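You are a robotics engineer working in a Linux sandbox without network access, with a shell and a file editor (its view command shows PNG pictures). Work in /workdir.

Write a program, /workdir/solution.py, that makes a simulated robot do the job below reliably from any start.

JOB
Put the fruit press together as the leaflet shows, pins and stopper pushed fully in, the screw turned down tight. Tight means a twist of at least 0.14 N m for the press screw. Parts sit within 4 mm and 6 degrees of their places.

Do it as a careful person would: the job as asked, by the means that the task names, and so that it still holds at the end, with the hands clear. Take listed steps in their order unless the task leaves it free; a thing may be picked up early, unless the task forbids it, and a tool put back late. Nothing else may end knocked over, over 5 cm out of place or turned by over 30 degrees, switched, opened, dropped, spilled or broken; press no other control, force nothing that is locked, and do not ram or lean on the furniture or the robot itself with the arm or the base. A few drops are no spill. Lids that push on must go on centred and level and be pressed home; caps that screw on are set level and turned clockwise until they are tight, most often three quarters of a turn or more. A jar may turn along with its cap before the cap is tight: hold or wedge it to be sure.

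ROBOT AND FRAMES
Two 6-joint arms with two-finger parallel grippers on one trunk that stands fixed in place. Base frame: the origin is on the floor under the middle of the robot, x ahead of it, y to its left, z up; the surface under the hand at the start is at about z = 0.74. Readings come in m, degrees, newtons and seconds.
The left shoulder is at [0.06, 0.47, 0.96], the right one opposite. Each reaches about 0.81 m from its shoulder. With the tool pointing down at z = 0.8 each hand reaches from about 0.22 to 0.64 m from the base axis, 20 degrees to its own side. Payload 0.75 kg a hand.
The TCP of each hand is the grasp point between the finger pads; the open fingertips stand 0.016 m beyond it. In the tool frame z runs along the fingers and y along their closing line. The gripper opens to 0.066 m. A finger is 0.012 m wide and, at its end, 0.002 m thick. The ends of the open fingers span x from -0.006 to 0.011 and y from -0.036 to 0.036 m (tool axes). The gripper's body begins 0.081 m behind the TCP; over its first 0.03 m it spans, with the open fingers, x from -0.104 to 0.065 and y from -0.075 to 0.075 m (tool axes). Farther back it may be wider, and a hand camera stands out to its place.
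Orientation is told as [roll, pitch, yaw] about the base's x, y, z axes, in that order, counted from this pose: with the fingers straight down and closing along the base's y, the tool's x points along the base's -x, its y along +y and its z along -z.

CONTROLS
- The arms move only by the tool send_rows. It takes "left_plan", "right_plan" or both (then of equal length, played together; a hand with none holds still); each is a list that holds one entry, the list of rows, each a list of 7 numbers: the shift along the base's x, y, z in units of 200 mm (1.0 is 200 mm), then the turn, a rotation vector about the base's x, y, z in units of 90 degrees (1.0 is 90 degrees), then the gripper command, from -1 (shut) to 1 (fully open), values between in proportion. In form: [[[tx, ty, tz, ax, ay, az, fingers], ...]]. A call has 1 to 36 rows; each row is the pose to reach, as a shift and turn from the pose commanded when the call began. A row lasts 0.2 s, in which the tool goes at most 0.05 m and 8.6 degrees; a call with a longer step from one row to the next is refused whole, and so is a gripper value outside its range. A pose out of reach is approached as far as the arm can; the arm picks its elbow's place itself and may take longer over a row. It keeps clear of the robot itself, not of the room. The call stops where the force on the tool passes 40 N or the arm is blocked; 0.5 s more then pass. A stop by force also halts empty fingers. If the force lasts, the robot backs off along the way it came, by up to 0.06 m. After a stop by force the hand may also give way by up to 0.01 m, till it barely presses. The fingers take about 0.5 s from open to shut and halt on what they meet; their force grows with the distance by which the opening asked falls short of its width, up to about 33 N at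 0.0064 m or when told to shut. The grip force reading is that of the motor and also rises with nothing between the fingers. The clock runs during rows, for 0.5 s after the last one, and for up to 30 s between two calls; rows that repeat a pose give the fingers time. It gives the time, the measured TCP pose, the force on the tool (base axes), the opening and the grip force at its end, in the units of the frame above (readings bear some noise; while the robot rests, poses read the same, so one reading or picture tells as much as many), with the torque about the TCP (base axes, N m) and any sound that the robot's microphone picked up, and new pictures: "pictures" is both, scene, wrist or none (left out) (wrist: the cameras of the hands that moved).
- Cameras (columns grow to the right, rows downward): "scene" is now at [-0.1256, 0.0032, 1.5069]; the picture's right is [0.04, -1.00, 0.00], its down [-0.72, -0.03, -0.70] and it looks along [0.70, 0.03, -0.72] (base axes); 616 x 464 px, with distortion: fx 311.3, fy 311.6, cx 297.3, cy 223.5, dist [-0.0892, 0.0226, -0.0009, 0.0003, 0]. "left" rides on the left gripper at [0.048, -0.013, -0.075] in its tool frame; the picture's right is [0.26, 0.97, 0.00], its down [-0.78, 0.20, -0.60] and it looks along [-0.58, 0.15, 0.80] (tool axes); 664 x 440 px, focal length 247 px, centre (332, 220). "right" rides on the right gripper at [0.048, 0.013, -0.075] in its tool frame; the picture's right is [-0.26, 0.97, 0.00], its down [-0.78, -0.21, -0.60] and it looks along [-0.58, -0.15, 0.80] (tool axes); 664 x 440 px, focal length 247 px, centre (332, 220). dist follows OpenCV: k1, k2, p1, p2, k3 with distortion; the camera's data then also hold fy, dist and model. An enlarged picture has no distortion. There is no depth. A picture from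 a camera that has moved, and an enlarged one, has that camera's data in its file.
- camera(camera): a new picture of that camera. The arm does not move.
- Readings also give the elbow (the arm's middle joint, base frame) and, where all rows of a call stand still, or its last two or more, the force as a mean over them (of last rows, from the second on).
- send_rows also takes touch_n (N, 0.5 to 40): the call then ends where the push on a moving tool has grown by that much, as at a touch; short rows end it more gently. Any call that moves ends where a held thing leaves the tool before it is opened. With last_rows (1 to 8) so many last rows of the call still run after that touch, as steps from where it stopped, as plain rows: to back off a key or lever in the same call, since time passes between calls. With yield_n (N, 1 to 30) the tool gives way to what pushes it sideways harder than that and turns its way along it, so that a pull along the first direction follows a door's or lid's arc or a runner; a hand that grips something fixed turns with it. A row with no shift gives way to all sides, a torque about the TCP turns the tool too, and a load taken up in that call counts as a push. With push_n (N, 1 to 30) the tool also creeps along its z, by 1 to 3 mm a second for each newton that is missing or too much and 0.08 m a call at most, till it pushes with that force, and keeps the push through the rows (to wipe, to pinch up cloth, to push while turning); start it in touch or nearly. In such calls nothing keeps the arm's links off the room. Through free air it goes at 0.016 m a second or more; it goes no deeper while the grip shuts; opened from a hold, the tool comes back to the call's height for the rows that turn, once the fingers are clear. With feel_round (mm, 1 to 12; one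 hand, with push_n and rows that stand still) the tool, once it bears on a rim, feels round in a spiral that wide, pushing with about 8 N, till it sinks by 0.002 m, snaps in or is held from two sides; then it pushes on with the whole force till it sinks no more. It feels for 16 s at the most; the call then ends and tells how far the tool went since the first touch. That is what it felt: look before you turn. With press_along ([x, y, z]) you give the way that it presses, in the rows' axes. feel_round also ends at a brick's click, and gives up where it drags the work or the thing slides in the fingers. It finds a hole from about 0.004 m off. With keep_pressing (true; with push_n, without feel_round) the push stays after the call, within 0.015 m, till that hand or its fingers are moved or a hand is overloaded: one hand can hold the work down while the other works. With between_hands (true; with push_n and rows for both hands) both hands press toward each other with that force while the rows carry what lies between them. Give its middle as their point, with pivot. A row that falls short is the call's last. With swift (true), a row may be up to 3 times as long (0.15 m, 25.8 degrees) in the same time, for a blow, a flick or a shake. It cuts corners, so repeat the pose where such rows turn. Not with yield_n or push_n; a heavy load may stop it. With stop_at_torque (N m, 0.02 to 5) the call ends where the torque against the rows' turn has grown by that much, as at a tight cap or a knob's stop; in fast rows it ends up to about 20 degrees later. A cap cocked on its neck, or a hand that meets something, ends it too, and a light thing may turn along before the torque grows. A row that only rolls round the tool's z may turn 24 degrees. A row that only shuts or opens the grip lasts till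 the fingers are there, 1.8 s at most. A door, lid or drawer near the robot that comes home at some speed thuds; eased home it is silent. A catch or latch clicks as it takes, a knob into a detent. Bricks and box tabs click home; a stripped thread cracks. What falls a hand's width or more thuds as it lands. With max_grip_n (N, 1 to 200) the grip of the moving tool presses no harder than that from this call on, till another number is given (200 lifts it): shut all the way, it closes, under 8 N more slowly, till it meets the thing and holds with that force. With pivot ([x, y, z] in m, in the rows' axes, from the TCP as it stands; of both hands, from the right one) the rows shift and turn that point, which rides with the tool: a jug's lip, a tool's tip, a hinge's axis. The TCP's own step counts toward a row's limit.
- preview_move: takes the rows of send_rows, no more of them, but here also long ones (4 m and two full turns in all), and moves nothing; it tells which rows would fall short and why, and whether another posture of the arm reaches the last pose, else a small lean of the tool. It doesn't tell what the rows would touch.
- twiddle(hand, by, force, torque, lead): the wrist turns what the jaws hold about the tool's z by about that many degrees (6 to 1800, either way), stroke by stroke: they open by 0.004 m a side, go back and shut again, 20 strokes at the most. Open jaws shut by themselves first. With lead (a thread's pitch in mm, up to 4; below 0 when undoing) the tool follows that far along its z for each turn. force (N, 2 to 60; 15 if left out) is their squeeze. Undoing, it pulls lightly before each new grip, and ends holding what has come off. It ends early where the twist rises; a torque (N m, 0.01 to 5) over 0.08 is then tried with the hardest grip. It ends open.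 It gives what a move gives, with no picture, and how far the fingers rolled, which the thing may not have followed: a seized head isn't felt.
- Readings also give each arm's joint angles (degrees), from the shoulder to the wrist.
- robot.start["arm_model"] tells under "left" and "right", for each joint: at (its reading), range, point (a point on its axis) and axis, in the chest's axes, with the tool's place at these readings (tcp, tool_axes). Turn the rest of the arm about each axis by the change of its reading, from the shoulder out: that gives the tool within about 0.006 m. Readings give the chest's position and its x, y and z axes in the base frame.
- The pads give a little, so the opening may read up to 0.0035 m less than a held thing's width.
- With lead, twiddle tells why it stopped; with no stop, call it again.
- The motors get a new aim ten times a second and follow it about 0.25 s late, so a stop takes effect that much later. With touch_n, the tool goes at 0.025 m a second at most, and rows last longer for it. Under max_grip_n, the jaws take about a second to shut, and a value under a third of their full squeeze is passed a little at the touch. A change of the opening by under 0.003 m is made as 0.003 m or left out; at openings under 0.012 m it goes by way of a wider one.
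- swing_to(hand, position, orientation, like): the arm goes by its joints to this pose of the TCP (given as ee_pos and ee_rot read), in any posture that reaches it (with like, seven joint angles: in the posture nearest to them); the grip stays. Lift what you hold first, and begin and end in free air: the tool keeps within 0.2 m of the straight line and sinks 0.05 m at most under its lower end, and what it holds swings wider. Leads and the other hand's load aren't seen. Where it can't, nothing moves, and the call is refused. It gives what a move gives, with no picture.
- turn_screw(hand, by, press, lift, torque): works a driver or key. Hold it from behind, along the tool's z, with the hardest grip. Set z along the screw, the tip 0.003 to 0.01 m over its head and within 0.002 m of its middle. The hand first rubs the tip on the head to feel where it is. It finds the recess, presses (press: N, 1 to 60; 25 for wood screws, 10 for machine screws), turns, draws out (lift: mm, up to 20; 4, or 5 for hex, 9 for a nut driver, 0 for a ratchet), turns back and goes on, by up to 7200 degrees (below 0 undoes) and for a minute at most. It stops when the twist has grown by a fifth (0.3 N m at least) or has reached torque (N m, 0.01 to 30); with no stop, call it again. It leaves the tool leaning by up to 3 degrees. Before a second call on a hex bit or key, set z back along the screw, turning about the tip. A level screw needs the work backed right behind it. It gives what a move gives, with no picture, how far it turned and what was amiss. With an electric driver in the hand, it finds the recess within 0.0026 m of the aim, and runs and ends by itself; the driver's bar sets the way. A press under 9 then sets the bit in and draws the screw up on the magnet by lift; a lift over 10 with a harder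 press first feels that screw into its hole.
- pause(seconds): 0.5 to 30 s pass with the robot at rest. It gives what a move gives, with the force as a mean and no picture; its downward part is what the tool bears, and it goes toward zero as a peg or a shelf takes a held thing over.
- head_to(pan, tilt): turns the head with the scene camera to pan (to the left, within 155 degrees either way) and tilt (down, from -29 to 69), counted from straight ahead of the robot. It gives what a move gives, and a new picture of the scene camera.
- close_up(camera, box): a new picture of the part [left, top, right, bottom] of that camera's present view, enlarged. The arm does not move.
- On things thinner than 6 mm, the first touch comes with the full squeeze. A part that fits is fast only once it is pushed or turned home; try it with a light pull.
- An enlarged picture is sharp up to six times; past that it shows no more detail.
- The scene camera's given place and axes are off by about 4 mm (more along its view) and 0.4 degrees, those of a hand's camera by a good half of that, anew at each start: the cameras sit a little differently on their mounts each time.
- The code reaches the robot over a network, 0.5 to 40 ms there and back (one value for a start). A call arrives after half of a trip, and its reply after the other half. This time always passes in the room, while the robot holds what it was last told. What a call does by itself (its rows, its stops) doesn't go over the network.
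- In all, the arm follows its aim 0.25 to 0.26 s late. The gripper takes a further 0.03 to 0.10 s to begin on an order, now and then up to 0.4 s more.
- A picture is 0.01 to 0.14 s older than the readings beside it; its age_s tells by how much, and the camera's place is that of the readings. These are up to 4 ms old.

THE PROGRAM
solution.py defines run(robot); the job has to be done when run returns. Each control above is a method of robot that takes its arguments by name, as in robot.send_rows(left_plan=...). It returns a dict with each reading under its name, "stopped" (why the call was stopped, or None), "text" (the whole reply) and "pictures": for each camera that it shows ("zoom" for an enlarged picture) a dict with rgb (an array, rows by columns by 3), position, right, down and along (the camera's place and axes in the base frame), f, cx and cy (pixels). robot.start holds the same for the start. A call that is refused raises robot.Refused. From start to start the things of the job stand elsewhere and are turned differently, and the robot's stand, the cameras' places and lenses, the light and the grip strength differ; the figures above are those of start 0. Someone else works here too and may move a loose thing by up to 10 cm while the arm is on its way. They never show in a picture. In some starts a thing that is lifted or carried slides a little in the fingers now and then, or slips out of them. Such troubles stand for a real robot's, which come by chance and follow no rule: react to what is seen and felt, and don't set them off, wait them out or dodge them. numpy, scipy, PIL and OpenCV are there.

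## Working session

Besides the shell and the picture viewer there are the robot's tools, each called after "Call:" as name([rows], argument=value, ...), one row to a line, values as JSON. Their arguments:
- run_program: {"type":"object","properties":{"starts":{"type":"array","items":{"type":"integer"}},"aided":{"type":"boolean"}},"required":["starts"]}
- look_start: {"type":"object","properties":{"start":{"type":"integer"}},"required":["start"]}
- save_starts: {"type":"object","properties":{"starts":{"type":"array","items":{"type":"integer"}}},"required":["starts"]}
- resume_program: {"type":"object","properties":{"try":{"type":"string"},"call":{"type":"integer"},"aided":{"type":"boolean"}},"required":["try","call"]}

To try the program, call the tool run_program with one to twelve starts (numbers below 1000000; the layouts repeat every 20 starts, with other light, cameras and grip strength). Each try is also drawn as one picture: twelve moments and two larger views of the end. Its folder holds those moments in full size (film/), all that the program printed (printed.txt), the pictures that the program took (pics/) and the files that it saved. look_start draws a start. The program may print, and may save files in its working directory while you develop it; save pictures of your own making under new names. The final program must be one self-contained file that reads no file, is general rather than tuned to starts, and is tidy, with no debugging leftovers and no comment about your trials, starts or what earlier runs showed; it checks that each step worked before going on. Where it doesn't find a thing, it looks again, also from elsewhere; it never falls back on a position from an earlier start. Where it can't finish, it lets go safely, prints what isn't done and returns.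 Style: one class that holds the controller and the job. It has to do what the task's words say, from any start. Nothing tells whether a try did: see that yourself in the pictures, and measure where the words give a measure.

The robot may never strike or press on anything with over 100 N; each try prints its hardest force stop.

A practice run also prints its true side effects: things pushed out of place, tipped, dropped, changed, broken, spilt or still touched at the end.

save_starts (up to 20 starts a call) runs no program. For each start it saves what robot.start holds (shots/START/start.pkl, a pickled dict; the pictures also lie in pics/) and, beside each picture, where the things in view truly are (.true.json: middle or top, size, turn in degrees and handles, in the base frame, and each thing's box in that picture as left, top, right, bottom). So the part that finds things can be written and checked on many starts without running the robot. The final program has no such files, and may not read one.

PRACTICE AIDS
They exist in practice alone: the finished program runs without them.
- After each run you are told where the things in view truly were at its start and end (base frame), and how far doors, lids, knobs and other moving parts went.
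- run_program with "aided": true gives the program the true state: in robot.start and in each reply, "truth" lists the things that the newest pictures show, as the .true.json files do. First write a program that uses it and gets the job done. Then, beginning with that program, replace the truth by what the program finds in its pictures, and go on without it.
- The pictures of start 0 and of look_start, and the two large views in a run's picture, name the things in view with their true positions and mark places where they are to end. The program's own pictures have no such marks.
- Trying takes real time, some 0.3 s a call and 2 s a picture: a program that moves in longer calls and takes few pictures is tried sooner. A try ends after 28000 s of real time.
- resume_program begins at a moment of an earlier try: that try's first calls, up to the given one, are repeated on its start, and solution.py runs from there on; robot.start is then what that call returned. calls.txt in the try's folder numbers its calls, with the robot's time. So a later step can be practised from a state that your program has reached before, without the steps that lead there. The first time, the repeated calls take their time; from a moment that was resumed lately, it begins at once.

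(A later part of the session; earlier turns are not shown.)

```bash
cd /workdir; cat src/b_vision.py src/c_search.py
```

```text
class PressBuilder:
    """Sees the parts, moves the arms and builds the press."""

    def __init__(self, robot):
        self.robot = robot
        self.random = np.random.default_rng(1)
        self.pose, self.shape, self.parent = {}, {}, {}
        self.arms, self.done, self.tried = {}, {}, Counter()
        self.lost, self.strayed = set(), set()
        self.ready = self.tight = False
        for hand, side in SIDE.items():
            self.arms[hand] = Record(joints=None, read=None, width=OPEN, aim=None, grip=OPEN, holds=None, held_width=0.0,
                                     way_back=UP, error=np.zeros(30), doubt=np.eye(30), trim=np.zeros(6), adrift=False)
            along, right = unit([-0.5767, 0.1528 * side, 0.8025]), unit([0.256 * side, 0.9667, 0])
            down = unit(np.cross(along, right))
            mount = pose_of([0.0476, -0.0128 * side, -0.0746], np.array([np.cross(down, along), down, along]).T)
            self.add(hand, hand_shape(side), np.eye(4))
            self.add(hand + ' camera', None, mount, hand)
            self.add(hand + ' grip', None, np.eye(4), hand)
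            for finger in (1, -1):
                self.add(f'{hand} finger {finger}', finger_shape(finger), np.eye(4), hand)
            for link in ('upper arm', 'forearm'):
                self.add(f'{hand} {link}', SHAPES[link], np.eye(4))
        self.note(robot.start)

    # ------------------------------------------------------------ the model of the room

    def add(self, name, form, pose, parent=None):
        self.pose[name], self.parent[name] = pose, parent
        if form is not None:
            self.shape[name] = form

    def family(self, name):
        """A body and all that rides on it."""
        riders = [self.family(child) for child, parent in self.parent.items() if parent == name]
        return sum(riders, [name])

    def put(self, name, pose):
        change = pose @ inverse(self.pose[name])
        for member in self.family(name)[1:]:
            self.pose[member] = change @ self.pose[member]
        self.pose[name] = pose

    def things(self):
        """The bodies that are not part of the robot."""
        return [name for name in self.shape if name.split()[0] not in SIDE]

    def others(self, name):
        """The things that do not belong to this one."""
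        return [thing for thing in self.things() if thing not in self.family(name)]

    def visible(self, name):
        """Those of a body's family that have edges to see."""
        return [member for member in self.family(name) if member in self.shape and len(self.shape[member].points)]

    def solids(self, names):
        frames = [self.pose[name] @ self.shape[name].frames for name in names]
        sizes = [self.shape[name].sizes for name in names]
        return np.concatenate(frames + [np.zeros((0, 4, 4))]), np.concatenate(sizes + [np.zeros((0, 5))])

    def outline(self, name, eye):
        """Points on the edges of a body as seen from the eye, and the step along the edge at each."""
        form, pose = self.shape[name], self.pose[name]
        points, steps = [carry(pose, form.points)], [form.steps @ pose[:3, :3].T]
        for own, (radius, low, high) in form.barrels:
            axes = pose @ own
            x, y, _ = carry(inverse(axes), eye[None])[0]
            count = int(np.clip((high - low) / 0.004, 2, 12))
            heights = low + (high - low) * (np.arange(count) + 0.5) / count
            for sign in (1, -1):
                angle = np.arctan2(y, x) + sign * np.arccos(min(1, radius / (np.hypot(x, y) + 1e-9)))
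                points.append(carry(axes, np.outer(heights, UP) + radius * np.array([np.cos(angle), np.sin(angle), 0])))
                steps.append(np.tile(axes[:3, 2] * (high - low) / count, (count, 1)))
        return np.concatenate(points), np.concatenate(steps)

    # ------------------------------------------------------------ seeing

    def view_of(self, camera, picture):
        rgb = np.ascontiguousarray(picture['rgb'])
        view = Record(camera=camera, eye=camera + ' camera', f=picture['f'], rgb=rgb, maps={},
                      centre=np.array([picture['cx'], picture['cy']]), size=np.array(rgb.shape[1::-1]),
                      image=cv2.GaussianBlur(rgb.astype(np.float32), (0, 0), 0.7), colours=colour_masks(rgb))
        view.gates = {colour: cv2.dilate(mask.astype(np.uint8), np.ones((7, 7))) > 0
                      for colour, mask in view.colours.items()}
        return view

    def look(self, camera, points=None, margin=0.012):
        """A picture from a camera, enlarged to the given points as far as that stays sharp."""
        if points is None:
            return self.view_of(camera, self.robot.camera(camera=camera)['pictures'][camera])
        lens = self.robot.start['pictures'][camera]
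        size = np.array(lens['rgb'].shape[1::-1])
        local = carry(inverse(self.pose[camera + ' camera']), np.asarray(points))
        depth = np.maximum(local[:, 2:], 0.03)
        slopes = local[:, :2] / depth
        squares = (slopes ** 2).sum(axis=1)[:, None]
        bend = lens['dist'][:2] if lens.get('dist') is not None else (0, 0)
        where = lens['f'] * slopes * (1 + bend[0] * squares + bend[1] * squares ** 2) + (lens['cx'], lens['cy'])
        border = lens['f'] * margin / depth
        low, high = np.clip([(where - border).min(axis=0), (where + border).max(axis=0)], 0, size)
        half = size * np.clip(((high - low) / size).max(), 1 / 6, 0.99) / 2
        middle = np.clip((low + high) / 2, half, size - half)
        reply = self.robot.close_up(camera=camera, box=np.r_[middle - half, middle + half].tolist())
        return self.view_of(camera, reply['pictures']['zoom'])

    def project(self, view, points):
        """Where points lie in a view, and how far ahead of the camera."""
        eye = self.pose[view.eye]
        local = (points - eye[:3, 3]) @ eye[:3, :3]
        return view.centre + view.f * local[..., :2] / np.maximum(local[..., 2:], 0.005), local[..., 2]

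    def finger_mask(self, view):
        """The part of a hand camera's picture that its own fingers cover."""
        mask = np.zeros(view.size[::-1], np.uint8)
        blade = np.array([(8.5, -0.5, 16), (-1.5, -0.5, 16), (9.5, 3.5, 16), (-25, 6, -50), (22, 5, -43),
                          (21, 27, -43), (-25, 27, -50)])
        knuckle = np.array([(x, y, z) for x, z in ((21, -42), (27, -46), (30, -54), (-26, -52), (-26, -81))
                            for y in (5, 41)])
        for finger in (1, -1):
            for piece in (blade, knuckle):
                corners = carry(self.pose[f'{view.camera} finger {finger}'], piece * (1, finger, 1) * MM)
                hull = cv2.convexHull(self.project(view, corners)[0].astype(np.int32))
                cv2.fillConvexPoly(mask, hull, 1)
        return cv2.dilate(mask, np.ones((7, 7))) > 0

    def samples(self, view, names):
        """The points on the edges of these bodies that a view should show, and how they move in it."""
        eye = self.pose[view.eye]
        outlines = [self.outline(name, eye[:3, 3]) for name in names]
        points, steps = (np.concatenate(column) for column in zip(*outlines))
        owner = np.repeat(np.arange(len(names)), [len(outline[0]) for outline in outlines])
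        where, depth = self.project(view, points)
        along = self.project(view, points + steps)[0] - self.project(view, points - steps)[0]
        length = np.linalg.norm(along, axis=1) / 2
        keep = (depth > 0.015) & (length > 0.3) & ((where > 3) & (where < view.size - 4)).all(axis=1)
        if view.camera in SIDE and not names[0].startswith(view.camera):
            keep &= ~pixels(self.finger_mask(view), where)
        screens = [name for name in self.shape if name != 'leaflet' and not name.startswith(view.camera)]
        keep[keep] = ~hidden(points[keep], eye[:3, 3], *self.solids(screens))
        where, depth = where[keep], depth[keep]
        slopes = (where - view.centre) / view.f
        motion = (eye[:3, :2].T - slopes[..., None] * eye[:3, 2]) * (view.f / depth)[:, None, None]
        return Record(view=view, names=names, points=points[keep], owner=owner[keep], where=where, motion=motion,
                      steps=along[keep] / 2, normals=along[keep, ::-1] * (0.5, -0.5) / length[keep, None],
                      weights=np.minimum(length[keep] / 4, 1),
                      colours=np.array([self.shape[name].colour for name in names])[owner[keep]])

    def sensitivity(self, seen, free):
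        """How the samples move in their picture with each of the free twists."""
        columns = []
        for name, twists in free.items():
            family = self.family(name)
            sign = np.isin(seen.names, family)[seen.owner] - float(seen.view.eye in family)
            lever = (seen.points - self.pose[name][:3, 3])[:, None]
            moves = np.concatenate([seen.motion, np.cross(lever, seen.motion)], axis=2)
            columns.append(sign[:, None, None] * moves @ twists)
        return np.concatenate(columns, axis=2)

    def edge_gaps(self, view, colour, where, normals):
        """How far it is from these pixels to the next edge of like direction."""
        if colour not in view.maps:
            view.maps[colour] = edge_distances(view.rgb, view.gates[colour])
        direction = np.round(np.arctan2(normals[..., 1], normals[..., 0]) * 8 / np.pi).astype(int) % 8
        spot = np.clip(where + 0.5, 0, view.size - 1).astype(int)
        return view.maps[colour][direction, spot[..., 1], spot[..., 0]]

    def nudge(self, free, amounts):
        for name, twists in free.items():
            self.put(name, twisted(self.pose[name], twists @ amounts[:twists.shape[1]]))
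            amounts = amounts[twists.shape[1]:]

    def hunt(self, views, free, names):
        """The amounts of the free twists that bring most edges onto edges, searched at random from coarse to fine."""
        groups = []
        for view in views:
            seen = self.samples(view, names)
            moves = self.sensitivity(seen, free)
            useful = seen.weights * (abs(moves).max(axis=(1, 2)) > 0.05)
            chosen = self.random.random(len(useful)) < useful * 260 / max(useful.sum(), 260)
            for colour in set(seen.colours[chosen]):
                part = chosen & (seen.colours == colour)
                groups.append((view, colour, seen.where[part], seen.normals[part], moves[part].astype(np.float32)))
        size = sum(twists.shape[1] for twists in free.values())
        if not groups:
            return np.zeros(size)
        across = np.concatenate([np.einsum('ni,nik->nk', group[3], group[4]) for group in groups])
        metric = across.T @ across / len(across)
        blur = np.clip(np.sqrt(np.trace(metric)) / 3, 1.5, 9)
        trials = self.random.normal(0, 1.3, (3000, size))
        trials[0] = 0
        for _ in range(6):
            score = -1.5 * (trials ** 2).sum(axis=1)
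            for view, colour, where, normals, moves in groups:
                moved = where + (trials.astype(np.float32) @ moves.reshape(-1, size).T).reshape(len(trials), -1, 2)
                score += (1 / (1 + (self.edge_gaps(view, colour, moved, normals) / blur) ** 2)).sum(axis=1)
            best = trials[np.argsort(-score)[:40]]
            noise = np.linalg.cholesky(np.linalg.inv(2 * np.eye(size) + metric / (0.6 * blur) ** 2))
            trials = np.r_[best, np.repeat(best, 20, axis=0) + self.random.normal(size=(800, size)) @ noise.T]
            blur = max(0.6 * blur, 1.2)
        return best[0]

    def fit(self, views, free, names=None, hunt=True):
        """Move the free bodies, within their spreads, until the edges of the named ones lie on those in the views.

        Returns for each named body how many of its edge points were in view and what share of them was met.
        """
        names = names or self.things()
        amounts = np.zeros(sum(twists.shape[1] for twists in free.values()))
        if hunt:
            amounts = self.hunt(views, free, names)
            self.nudge(free, amounts)
        for radius in (4, 3, 2, 2):
            rows, misses, weights, owners, shown = [], [], [], [], []
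            for view in views:
                seen = self.samples(view, names)
                miss, strength = np.zeros((2, len(seen.where)))
                for colour in set(seen.colours):
                    part = seen.colours == colour
                    miss[part], strength[part] = nearest_edges(view.image, view.gates[colour], seen.where[part],
                                                               seen.normals[part], radius)
                rows.append(np.einsum('ni,nik->nk', seen.normals, self.sensitivity(seen, free)))
                misses.append(miss)
                weights.append(seen.weights * np.minimum(strength / 12, 1))
                owners.append(seen.owner)
                shown.append(seen.weights)
            rows, misses, weights, owners, shown = map(np.concatenate, (rows, misses, weights, owners, shown))
            step = np.zeros_like(amounts)
            for scale in np.geomspace(radius / 2, radius / 5, 6):
                trust = weights / (1 + ((misses - rows @ step) / scale) ** 2)
                normal = rows.T @ (rows * trust[:, None]) + np.eye(len(step))
                step = np.linalg.solve(normal, rows.T @ (trust * misses) - amounts)
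            self.nudge(free, step)
            amounts = amounts + step
        met = shown * (weights > 0) * (abs(misses - rows @ step) < 0.8)
        result = Record(amount={}, share={}, doubt={})
        for index, name in enumerate(names):
            result.amount[name] = shown[owners == index].sum()
            result.share[name] = met[owners == index].sum() / (result.amount[name] + 3)
        result.met, result.overall = met.sum(), met.sum() / (shown.sum() + 3)
        result.shown, result.evidence = shown.sum(), met.sum() - 0.4 * shown.sum()
        covariance = np.linalg.inv(normal)
        for name, twists in free.items():
            count = twists.shape[1]
            result.doubt[name] = twists @ covariance[:count, :count] @ twists.T
            covariance = covariance[count:, count:]
        return result


    def looseness(self, name):
        """The twists by which a thing that nothing holds may be off its known pose."""
        sizes = (2.5, 3) if name in self.strayed else LOOSENESS.get(kind_of(name), (1.2, (1.5, 1.5, 0)))
        return spread(*sizes if kind_of(name) in GRASPS else ((1, 1, 0), (0, 0, 0.5)), self.pose[name][:3, :3])

    def review(self, views, name, guesses, enough=0.8):
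        """Fit a thing from each of these poses, keep the best fit and return it."""
        found = []
        for pose in guesses:
            self.put(name, pose)
            result = self.fit(views, {name: self.looseness(name)}, self.visible(name))
            found.append((result.evidence - 2 * bool(found), result, self.pose[name]))
            if result.overall > enough and result.met > 40:
                break
        _, result, pose = max(found, key=lambda match: match[0])
        self.put(name, pose)
        return result

    def unexplained(self, view, name):
        """The view without the edges that belong to other things."""
        known = np.zeros(view.size[::-1], np.uint8)
        seen = self.samples(view, self.others(name))
        ends = np.stack([seen.where - 0.6 * seen.steps, seen.where + 0.6 * seen.steps], axis=1)
        cv2.polylines(known, list(ends.round().astype(np.int32)), False, 1, 3)
        return Record(**vars(view) | {'maps': {}, 'gates': {colour: gate & (known == 0)
                                                            for colour, gate in view.gates.items()}})

    def relief(self, name, corner, size):
        """How high the other things rise over the table, in square cells that begin at a corner."""
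        cells = np.stack(np.meshgrid(*[np.arange(0, side, CELL) for side in size], [0], indexing='ij'), axis=-1)
        heights = np.zeros(cells.shape[:2])
        for frame, sizes in zip(*self.solids([thing for thing in self.others(name) if thing != 'leaflet'])):
            inside = distances(cells.reshape(-1, 3) + [*corner, frame[2, 3]], frame[None], sizes[None]) < -MM
            top = frame[2, 3] + abs(frame[2, :3]) @ sizes[:3] - TABLE
            heights = np.maximum(heights, top * inside.reshape(heights.shape))
        return heights

    def search(self, name, view, middle, reach, stances, tries, highest=MM):
        """Look for a thing that rests in one of these stances on whatever lies within reach of the middle.

        Returns the best matches, each as its merit and its pose. The model is left as it was.
        """
        known, family = self.pose[name], self.visible(name)
        self.put(name, at())
        view, border = self.unexplained(view, name), np.add(reach, (0.16, 0.16))
        heights = self.relief(name, middle[:2] - border, 2 * border)
        step = np.clip(3 * np.linalg.norm(self.pose[view.eye][:3, 3] - middle) / view.f, 0.003, 0.005)
        ticks = [np.arange(-half, half + 1e-6, step) for half in np.broadcast_to(reach, 2)]
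        grid = np.stack(np.meshgrid(*ticks, [0]), axis=-1).reshape(-1, 3)
        leads = []
        for stance in stances:
            self.put(name, shifted(stance, middle))
            feet = self.random.permutation(self.bounds(name) - middle)[:50]
            under = np.clip((feet[:, :2] + grid[:, None, :2] + border) / CELL + 0.5, 0, np.subtract(heights.shape, 1))
            rise = np.maximum(heights[tuple(under.astype(int).T)].T - feet[:, 2], 0).max(axis=1)
            shifts = (grid + rise[:, None] * UP)[rise < highest]
            shifts = shifts[self.colour_share(view, family, shifts, 6) > 0.4]
            colour = self.colour_share(view, family, shifts, 40)
            shifts, colour = shifts[colour > 0.5], colour[colour > 0.5]
            if len(shifts):
                score = colour + 2 * self.edge_share(view, family, shifts) - shifts[:, 2]
                leads += [(score[k], shifted(self.pose[name], shifts[k])) for k in np.argsort(-score)[:100]]
        leads.sort(key=lambda lead: -lead[0])
        tried, found = [], []
        for _, pose in leads:
            if len(tried) < tries and all(max(np.divide(gap(pose, other), (12, 25))) > 1 for other in tried):
                tried.append(pose)
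                self.put(name, pose)
                doubt = spread((3, 3, 0), (0, 0, 6 * (len(stances) > 1))) if pose[2, 2] > 0.999 else spread(3, 7)
                result = self.fit([view], {name: doubt}, family)
                merit = result.overall * self.colour_share(view, family, np.zeros((1, 3)), 40)[0]
                found.append((merit * min(1, result.shown / 25), self.pose[name]))
        self.put(name, known)
        return sorted(found, key=lambda match: -match[0])

    def colour_share(self, view, names, shifts, count):
        """For each shift of these bodies, the share of their inner points that has the right colour in the view."""
        shares = []
        for colour in {self.shape[name].colour for name in names} - {'any'}:
            core = np.concatenate([carry(self.pose[name], self.shape[name].core) for name in names
                                   if self.shape[name].colour == colour])
            core = core[np.unique(np.linspace(0, len(core) - 1, count).astype(int))]
            shares.append(pixels(view.colours[colour], self.project(view, core + shifts[:, None])[0]).mean(axis=1))
        return np.mean(shares, axis=0) if shares else np.ones(len(shifts))

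    def edge_share(self, view, names, shifts):
        """For each shift of these bodies, about which share of their edges lies on edges of the view."""
        eye = self.pose[view.eye][:3, 3] - np.median(shifts, axis=0)
        shares = []
        for name in names:
            points, steps = self.outline(name, eye)
            chosen = self.random.permutation(np.flatnonzero(~hidden(points, eye, *self.solids(names))))
            chosen = chosen[:max(20, 90 // len(names))]
            where = self.project(view, points[chosen] + shifts[:, None])[0]
            along = self.project(view, points[chosen] + steps[chosen] + shifts[:, None])[0] - where
            gaps = self.edge_gaps(view, self.shape[name].colour, where, along[..., ::-1] * (1, -1))
            inside = ((where > 0) & (where < view.size)).all(axis=2)
            shares.append(inside / (1 + (gaps / 2.5) ** 2))
        return np.concatenate(shares, axis=1).mean(axis=1)
```

```bash
cd /workdir; cat src/d_motion.py src/e_survey.py
```

```text
    # ------------------------------------------------------------ where the hands truly are

    def error_terms(self, hand, joints):
        """The twists that make up the way from the tool's reading to its true pose; the last six are local."""
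        arm = links(hand, joints)
        per_joint = jacobian(arm)
        return np.c_[2 * per_joint, 0.6 * per_joint * joint_play(arm)[0], spread(1.2, 0.8, arm.tool[:3, :3]),
                     spread(1.5, 0.4), spread(1.0, 0.2)]

    def note(self, reply):
        """Bring the model of the robot up to these readings."""
        for hand, arm in self.arms.items():
            axes = Rotation.from_euler('xyz', reply[f'{hand}_ee_rot'], degrees=True).as_matrix() @ FINGERS_DOWN
            read = pose_of(reply[f'{hand}_ee_pos'], axes)
            joints = np.delete(reply[f'{hand}_joint angles'], 2) * JOINT_SIGNS[hand]
            per_joint = jacobian(links(hand, joints)) * np.repeat([1 / MM, 300], 3)[:, None]
            miss = twist_between(links(hand, joints).tool, read) * np.repeat([1 / MM, 300], 3)
            joints = joints + np.linalg.solve(per_joint.T @ per_joint + 4 * np.eye(6), per_joint.T @ miss)
            if arm.joints is not None:
                fade = np.r_[np.ones(24), np.full(6, np.exp(-abs(joints - arm.joints).max() / 20))]
                arm.error, arm.doubt = fade * arm.error, np.outer(fade, fade) * arm.doubt + np.diag(1 - fade ** 2)
            arm.read, arm.joints, arm.width = read, joints, reply[f'{hand}_gripper_width']
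            arm.force = np.array(reply[f'{hand}_ft_force'])
            self.put(hand, twisted(read, self.error_terms(hand, joints) @ arm.error))
            frames = links(hand, joints)
            self.pose[f'{hand} upper arm'], self.pose[f'{hand} forearm'] = frames.upper, frames.fore
            for finger in (1, -1):
                self.pose[f'{hand} finger {finger}'] = self.pose[hand] @ at(y=finger * arm.width / 2 / MM)
        return reply

    def hand_spread(self, hand):
        """The twists by which the hand's true pose is uncertain."""
        arm = self.arms[hand]
        terms, floor = self.error_terms(hand, arm.joints), spread(1.2, 0.3)
        return np.linalg.cholesky(1.5 * terms @ arm.doubt @ terms.T + floor @ floor.T)

    def learn(self, hand, result):
        """Take the pose that a fit has found for the hand into the model of its error."""
        arm = self.arms[hand]
        terms = self.error_terms(hand, arm.joints)
        arm.doubt[24:, 24:] += 0.5 * np.eye(6)
        gain = arm.doubt @ terms.T @ np.linalg.inv(terms @ arm.doubt @ terms.T + result.doubt[hand])
        arm.error = arm.error + gain @ (twist_between(arm.read, self.pose[hand]) - terms @ arm.error)
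        arm.doubt = arm.doubt - gain @ terms @ arm.doubt
        left = twist_between(arm.read, self.pose[hand]) - terms @ arm.error
        arm.error[24:] += np.linalg.solve(terms[:, 24:], left)

    def locate_hand(self, hand, views, free=()):
        """Fit a hand, and the free bodies, to these views, and learn from it if it matches them."""
        result = self.fit(views, {hand: self.hand_spread(hand), **dict(free)})
        if result.overall > 0.45:
            self.learn(hand, result)
        return result

    def joints_for(self, hand, pose):
        """The joint readings at which the tool truly has this pose; None if it is out of reach."""
        joints = solve_arm(hand, pose)
        if joints is None:
            joints = solve_arm(hand, shifted(pose, 0.015 * unit(SHOULDER[hand] - pose[:3, 3]) + 0.015 * UP))
        for _ in range(2):
            if joints is not None:
                joints = solve_arm(hand, twisted(pose, -self.error_terms(hand, joints) @ self.arms[hand].error))
        return joints

    # ------------------------------------------------------------ keeping clear

    def obstacles(self, hand, ignore=()):
        own = self.family(hand) + [f'{hand} upper arm', f'{hand} forearm', *ignore]
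        return self.solids([name for name in self.shape if name not in own])

    def hull(self, hand, width, loaded=False):
        """Points on the hand at this opening, and on its load, in the tool frame."""
        points = [self.shape[hand].skin]
        points += [self.shape[f'{hand} finger {finger}'].skin + (0, finger * width / 2, 0) for finger in (1, -1)]
        if loaded and self.arms[hand].holds:
            points += [carry(inverse(self.pose[hand]) @ self.pose[name], self.shape[name].skin)
                       for name in self.family(self.arms[hand].holds)]
        return np.concatenate(points)

    def room(self, points, obstacles, enough=0.03):
        """The least distance of these points from the obstacles and the table."""
        frames, sizes = obstacles
        extent = np.einsum('mij,mj->mi', abs(frames[:, :3, :3]), sizes[:, :3]) + enough
        low, high = frames[:, :3, 3] - extent, frames[:, :3, 3] + extent
        near = ((low < points.max(axis=0)) & (high > points.min(axis=0))).all(axis=1)
        least = min(enough, points[:, 2].min() - TABLE)
        close = ((points[:, None] > low[near]) & (points[:, None] < high[near])).all(axis=2)
        if close.any():
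            near[near] = close.any(axis=0)
            least = min(least, distances(points[close.any(axis=1)], frames[near], sizes[near]).min())
        return least

    def arm_room(self, hand, joints, hull, obstacles):
        arm = links(hand, joints)
        tool = twisted(arm.tool, self.error_terms(hand, joints) @ self.arms[hand].error)
        forearm = np.linspace(arm.pivots[2], arm.pivots[3], 12)
        return min(self.room(carry(tool, hull), obstacles), self.room(forearm, obstacles, 0.07) - 0.04)

    def route(self, hand, goal):
        """Joint angles along a free way from where the arm is to the goal, with as wide a berth as can be had."""
        arm, obstacles = self.arms[hand], self.obstacles(hand)
        hull = self.hull(hand, arm.width, loaded=True)
        ends = [(links(hand, joints).tool, self.arm_room(hand, joints, hull, obstacles))
                for joints in (arm.joints, goal)]
        known = {}

        def length(start, end):
            return abs((end - start) * (2, 2, 1.5, 1, 1, 0.6)).max()

        def berth(start, end):
            """The least room along a stretch; near the ends of the way, less than elsewhere will do."""
            key = start.tobytes() + end.tobytes()
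            if key not in known:
                known[key] = 0.03
                for joints in np.linspace(start, end, int(length(start, end) / 2.5) + 2):
                    tool, room = links(hand, joints).tool, self.arm_room(hand, joints, hull, obstacles)
                    due = min(least - 0.002 + 0.15 * gap(pose, tool)[0] * MM for pose, least in ends)
                    if room < due:
                        known[key] = min(known[key], room * max(1, 0.012 / max(due, 0.002)))
                    if known[key] < 0.005:
                        break
            return known[key]

        def above(joints):
            tool, stops = links(hand, joints).tool, [joints]
            for height in (0.04, 0.09, 0.15, 0.25):
                inward = unit(SHOULDER[hand] - tool[:3, 3])
                higher = [solve_arm(hand, shifted(tool, height * UP + back * inward)) for back in (0, 0.03, 0.07)]
                stops += [stop for stop in higher if stop is not None and stop[2] > 29 and stop[4] > 12 and length(joints, stop) < 90][:1]
                stops.append(joints + (0, -90 * height, 0, 0, 0, 0))
            return stops

        def anywhere(joints):
            stop = joints + self.random.normal(0, 1, 6) * (12, 12, 14, 10, 15, 10) + (0, -14, 4, 0, 0, 0)
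            return np.clip(stop, (-90, -60, 29, -165, 15, -165), (90, 62, 140, 165, 118, 165))

        ways = [[arm.joints, first, last, goal] for first in above(arm.joints) for last in above(goal)]
        ways.sort(key=lambda way: sum(map(length, way, way[1:])))
        ways += [[arm.joints, anywhere(arm.joints), anywhere(goal), goal] for _ in range(150)]
        for wanted, count in ((0.022, 81), (0.012, None), (0.005, None)):
            for way in ways[:count]:
                if all(berth(way[k], way[k + 1]) >= wanted for k in (0, 2, 1)):
                    return [stop for before, stop in zip(way, way[1:]) if stop is not before]
        raise RuntimeError(f'the {hand} arm has no free way')

    # ------------------------------------------------------------ moving

    def send(self, hand, aims, **options):
        """Give the motors these joint angles, one a row. Tells whether all rows ran."""
        arm = self.arms[hand]
        poses = []
        for joints in aims:
            pose = links(hand, np.clip(joints, *JOINT_RANGE)).tool
            start = poses[-1] if poses else arm.aim
            count = int(max(np.divide(gap(start, pose), (140, 24)))) + 1
            poses += [twisted(start, twist_between(start, pose) * (k + 1) / count) for k in range(count)]
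        while poses:
            count = next((k for k, pose in enumerate(poses[:36]) if gap(arm.aim, pose)[1] > 160), 36)
            batch, poses = poses[:count], poses[count:]
            rows = [[*(twist_between(arm.aim, pose) / np.repeat([0.2, np.pi / 2], 3)).tolist(), 2 * arm.grip / OPEN - 1]
                    for pose in batch]
            reply = self.note(self.robot.send_rows(**{f'{hand}_plan': [rows]}, swift=True, **options))
            arm.aim = batch[-1]
            if reply['stopped'] or 'short by' in reply['text']:
                arm.aim = links(hand, arm.joints - self.play(hand, arm.joints)[0]).tool
                arm.adrift = True
                return False
        return True

    def play(self, hand, joints):
        """How far each joint comes to rest beyond its aim, and how far friction holds it back."""
        arm = self.arms[hand]
        sag, friction = joint_play(links(hand, joints), WEIGHTS.get(kind_of(arm.holds or ''), 0.0))
        return sag + arm.trim, friction

    def follow(self, hand, path, push=None):
        """Lead the joints along a path, leaning the aims against sag and friction, and then let them rest.

        A push, in newtons, builds up at the tool in the first steps. Without one the way is taken to be free.
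        Tells whether the arm got through.
        """
        arm = self.arms[hand]
        aims = []
        for k, (before, joints) in enumerate(zip([arm.joints] + path, path)):
            frames = links(hand, joints)
            sag, friction = self.play(hand, joints)
            give = joint_give(frames, STILL if push is None else push * min(1, (k + 1) / min(3, len(path))), frames.tool[:3, 3])
            way = np.clip((joints - before + 0.05 * give) / 0.02, -1, 1)
            aims.append(joints - sag + give + friction * way)
        whole = self.send(hand, aims + aims[-1:] * 2 + [joints - sag])
        if whole and push is None and len(path) > 2:
            miss = max(np.divide(gap(frames.tool, arm.read), (10, 3)))
            if arm.adrift or miss > 1:
                arm.aim, arm.adrift = twisted(arm.aim, twist_between(frames.tool, arm.read)), False
                whole = miss < 2
            else:
                arm.trim = arm.trim + 0.1 * np.clip(arm.joints - joints, -0.6, 0.6)
        return whole

    def travel(self, hand, pose):
        """Go to a pose by a free way. The joints' friction alone can stop a quick move; it then goes on slowly."""
        goal = self.joints_for(hand, pose)
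        if goal is None:
            raise RuntimeError(f'the {hand} hand cannot reach its goal')
        for pace in (1, 0.4):
            path, start = [], self.arms[hand].joints
            for joints in self.route(hand, goal):
                count = int(abs((joints - start) / (4, 4, 5, 9, 8, 13)).max() / pace) + 3
                share = (1 - np.cos(np.linspace(0, np.pi, count + 1)[1:])) / 4 + np.linspace(0, 0.5, count + 1)[1:]
                path += list(start + share[:, None] * (joints - start))
                start = joints
            if self.follow(hand, path):
                return
        raise RuntimeError(f'the {hand} arm was stopped on its way')

    def trace(self, hand, poses, push=None):
        """Lead the tool through poses that lie close together, as near to each as the arm gets."""
        path = [self.arms[hand].joints]
        for pose in poses:
            inward = unit(SHOULDER[hand] - pose[:3, 3])
            options = (self.joints_for(hand, shifted(pose, back * inward)) for back in np.arange(0, 0.03, 0.001))
            path.append(next((joints for joints in options if joints is not None and joints[2] > min(21, path[-1][2])
                              and abs(joints - path[-1]).max() < 30), path[-1]))
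        if not self.follow(hand, path[1:], push) and push is None:
            raise RuntimeError(f'the {hand} arm was stopped on its way')

    def glide(self, hand, pose, pace=0.008, push=None):
        """Move the tool in a straight line, by steps of at most the pace."""
        start = self.pose[hand]
        count = int(max(np.divide(gap(start, pose), (pace / MM, 3)))) + 1
        self.trace(hand, [twisted(start, twist_between(start, pose) * (k + 1) / count) for k in range(count)], push)

    def settle(self, hand, name, goal, axis, slack, tries=8):
        """Bring the hand, or what it holds, to a goal: within the slack across the axis, and loosely along it.

        Every joint that moves stops a little off its mark, so as few are moved as will do.
        """
        arm = self.arms[hand]
        weights = np.diag(np.repeat([1 / slack, 1 / np.radians(1.0)], 3))
        weights[:3, :3] += np.outer(axis, axis) * (1 / 0.002 - 1 / slack)
        for _ in range(tries):
            miss = weights @ twist_between(self.pose[name], goal)
            if np.linalg.norm(miss) < 1:
                return True
            if max(np.divide(gap(self.pose[name], goal), (10, 5))) > 1:
                break
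            frames = links(hand, arm.joints)
            effect = weights @ jacobian(frames, self.pose[name][:3, 3])
            scatter = 0.04 + 0.6 * MM * np.linalg.norm(np.linalg.pinv(jacobian(frames), 0.02)[:, :3], axis=1)
            options = []
            for chosen in list(product((0, 1), repeat=6))[1:]:
                part = effect * chosen
                step = np.linalg.solve(part.T @ part + 0.03 * np.eye(6), part.T @ miss)
                left = ((miss - part @ step) ** 2).sum() + 0.3 * ((part * scatter) ** 2).sum()
                options.append((left + 0.03 * step @ step, step))
            self.follow(hand, [arm.joints + min(options, key=lambda option: option[0])[1]])
        return False

    def set_fingers(self, hand, width, rows=3):
        arm = self.arms[hand]
        arm.grip = float(np.clip(width, 0, OPEN))
        self.note(self.robot.send_rows(**{f'{hand}_plan': [[[0] * 6 + [2 * arm.grip / OPEN - 1]] * rows]}))

    def park_pose(self, hand):
        return pose_of([0.24, 0.56 * SIDE[hand], 1.12], FINGERS_DOWN)

    def park(self, hand):
        if gap(self.pose[hand], self.park_pose(hand))[0] > 40:
            self.travel(hand, self.park_pose(hand))

    def clear_view(self):
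        for hand in SIDE:
            self.park(hand)

    def wake(self, hand):
        """Take the arm out of the scene camera's way, from a known aim."""
        pose = self.park_pose(hand)
        angles = Rotation.from_matrix(pose[:3, :3] @ FINGERS_DOWN).as_euler('xyz', degrees=True)
        rise = max(0.0, 1.13 - self.arms[hand].read[2, 3])
        self.note(self.robot.send_rows(**{f'{hand}_plan': [[[0, 0, rise / 0.2 * k / 6, 0, 0, 0, 1] for k in range(1, 7)]]}))
        self.note(self.robot.swing_to(hand=hand, position=pose[:3, 3].tolist(), orientation=angles.tolist(),
                                      like=np.insert(solve_arm(hand, pose) * JOINT_SIGNS[hand], 2, 0).tolist()))
        self.arms[hand].aim = pose


    # ------------------------------------------------------------ finding things

    def bounds(self, *names):
        return np.concatenate([carry(self.pose[name], self.shape[name].skin) for name in names])

    def aim_head(self, pan, tilt):
        picture = self.note(self.robot.head_to(pan=pan, tilt=tilt))['pictures']['scene']
        left, _, right = np.linalg.svd(np.array([picture['right'], picture['down'], picture['along']]).T)
        self.add('scene camera', None, pose_of(picture['position'], left @ right))

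    def look_about(self, middle):
        """A view of the table round a point from the scene camera."""
        return self.look('scene', middle + np.array([(x, y, z) for x, z in ((-0.27, 0), (0.2, 0.16))
                                                     for y in (-0.26, 0.26)]))

    def look_down(self, middle):
        """A view of the table round a point from the camera of the nearer hand."""
        hand = 'left' if middle[1] > -0.05 else 'right'
        self.park(OTHER[hand])
        heading, hull, obstacles = bearing(middle - SHOULDER[hand]), self.hull(hand, OPEN), self.obstacles(hand)
        poses = [pose_of(middle + turn('z', heading) @ (-back, 0, height), tool_axes(heading, tilt, 180))
                 for back in (0, 0.05, 0.1, 0.15, 0.25) for height, tilt in ((0.22, 45), (0.3, 45), (0.38, 55))]
        self.arms[hand].grip = OPEN
        self.travel(hand, min(poses + [self.park_pose(hand)],
                              key=lambda pose: max(self.strain(hand, pose, hull, obstacles), 1)))
        view = self.look(hand)
        self.locate_hand(hand, [view])
        return view

    def survey(self, attempt):
        """Find all things on the table with the scene camera, turned a little differently at each attempt."""
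        self.aim_head(2 + 7 * wrapped(attempt, 3), 42 + attempt % 4)
        roots = ('base', 'rack', 'stand', 'block', 'cradle', 'plunger', 'cap', 'wide hoop', 'narrow hoop')
        for name in roots:
            self.add(name, SHAPES[name], at())
        for name, (holder, pose) in HOLDERS.items():
            self.add(name, SHAPES[kind_of(name)], pose, holder)
        self.add('leaflet', SHAPES['leaflet'], at(), 'rack')
        views = [self.look_about(middle) for middle in BANDS]
        for name in roots:
            stances = [at()] if name in GRASPS else FACING
            matches = [match for view, middle in zip(views, BANDS)
                       for match in self.search(name, view, middle, (0.22, 0.19), stances, 4)]
            merit, pose = max(matches, key=lambda match: match[0], default=(0, shifted(at(), BANDS[1])))
            self.say('survey', name, merit, pose[:3, 3])
            if merit < 0.2 and name not in GRASPS:
                raise RuntimeError(f'the {name} is not seen')
            self.put(name, pose)
        views = [self.look('scene', self.bounds(*self.visible(name))) for name in roots]
        for _ in range(2):
            free = {name: spread((3, 3, 0), (0, 0, 2)) for name in roots}
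            self.fit(views, {'scene camera': spread(4, 0.4), **free}, hunt=False)

    def calibrate(self, hand):
        """Find how the hand's camera sits from its fingers, and the arm's error from views of the base."""
        camera, fingers = f'{hand} camera', [f'{hand} finger {finger}' for finger in (1, -1)]
        base = self.pose['base'][:3, 3]
        heading = bearing(base - SHOULDER[hand])
        for k, (swing, tilt, roll) in enumerate(((0, 45, 0), (35, 50, 0), (-30, 30, 180), (10, 60, 0))):
            axes = tool_axes(heading + SIDE[hand] * swing, tilt, roll)
            place = base + 0.3 * UP - (0.1, 0.1, 0.16, 0.1)[k] * unit([*(base - SHOULDER[hand])[:2], 0])
            self.travel(hand, pose_of(place, axes))
            if k < 3:
                self.set_fingers(hand, (OPEN, 0.036, OPEN)[k])
            view = self.look(hand)
            if k < 3:
                mount = spread((1.5, 1.5, 3) if k == 0 else (0.7, 0.7, 1.5), 0.1, self.pose[camera][:3, :3])
                self.fit([view], {camera: mount}, fingers)
            self.fit([view], {hand: self.hand_spread(hand)})
            self.locate_hand(hand, [view])

    def outlooks(self, near):
        """Views in which to seek a thing, each with the middle of the part of the table that it shows."""
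        middles = [np.r_[np.clip(near[:2], (0.3, -0.6), (0.7, 0.6)), TABLE], *BANDS]
        for look in (self.look_about, self.look_down):
            for middle in middles:
                yield look(middle), middle

    def recognise(self, name, cameras, guesses):
        """Take a close look for a thing at these poses. Tells whether it is at one of them."""
        points = np.concatenate([carry(pose, self.shape[name].skin) for pose in guesses])
        views = [self.unexplained(self.look(camera, points), name) for camera in cameras]
        result = self.review(views, name, guesses, 1)
        self.say('recognise', name, result.overall, result.met, self.pose[name][:3, 3], self.pose[name][:3, 2])
        return result.overall > 0.55 and result.met > 25

    def find(self, name):
        """Find a thing that is not where it was: right below that, round about, then all over the table."""
        known, kind = self.pose[name], kind_of(name)
        self.parent[name] = None
        self.strayed.add(name)
        drops = np.arange(0, np.clip(self.bounds(name)[:, 2].min() - TABLE, 0.001, 0.13), 0.006)
        if self.recognise(name, ['scene'], [shifted(known, -drop * UP) for drop in drops]):
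            return
        self.put(name, at())
        for view, middle in self.outlooks(known[:3, 3]):
            for stances in (STEADY[kind], STEADY[kind] + PROPPED[kind]) if kind in GRASPS else (FACING,):
                for merit, pose in self.search(name, view, middle, 0.19, stances, 12, 0.15)[:2]:
                    self.say('match', name, merit, pose[:3, 3], pose[:3, 2])
                    if merit > 0.3 and self.recognise(name, sorted({view.camera, 'scene'}), twins(kind, pose)):
                        return
                    self.put(name, at())
        self.put(name, known)
        raise RuntimeError(f'the {name} is not found')

    def take_stock(self):
        """See that every thing is where it is known to be, and find those that are not."""
        self.clear_view()
        glance = self.fit([self.look_about(middle) for middle in BANDS], {'scene camera': spread(0.1, 0.01)}, hunt=False)
        self.say('glance', *['%s %.2f/%d' % (n, glance.share[n], glance.amount[n]) for n in glance.share if glance.share[n] < 0.6])
        for name in sorted(self.things(), key=lambda name: name in self.lost):
            if name in self.lost or glance.share[name] < 0.5 and glance.amount[name] > 10:
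                views = [self.look('scene', self.bounds(name))]
                result = self.review(views, name, postures(kind_of(name), self.pose[name]))
                self.say('stock', name, result.overall, result.shown)
                if result.overall < 0.5 and (result.shown > 30 or name in self.lost):
                    self.lost.add(name)
                    self.find(name)
                self.lost.discard(name)
        for name, place in list(self.done.items()):
            short, aside, _ = self.shortfall(name, place)
            if max(short, aside) > 10:
                del self.done[name]
```

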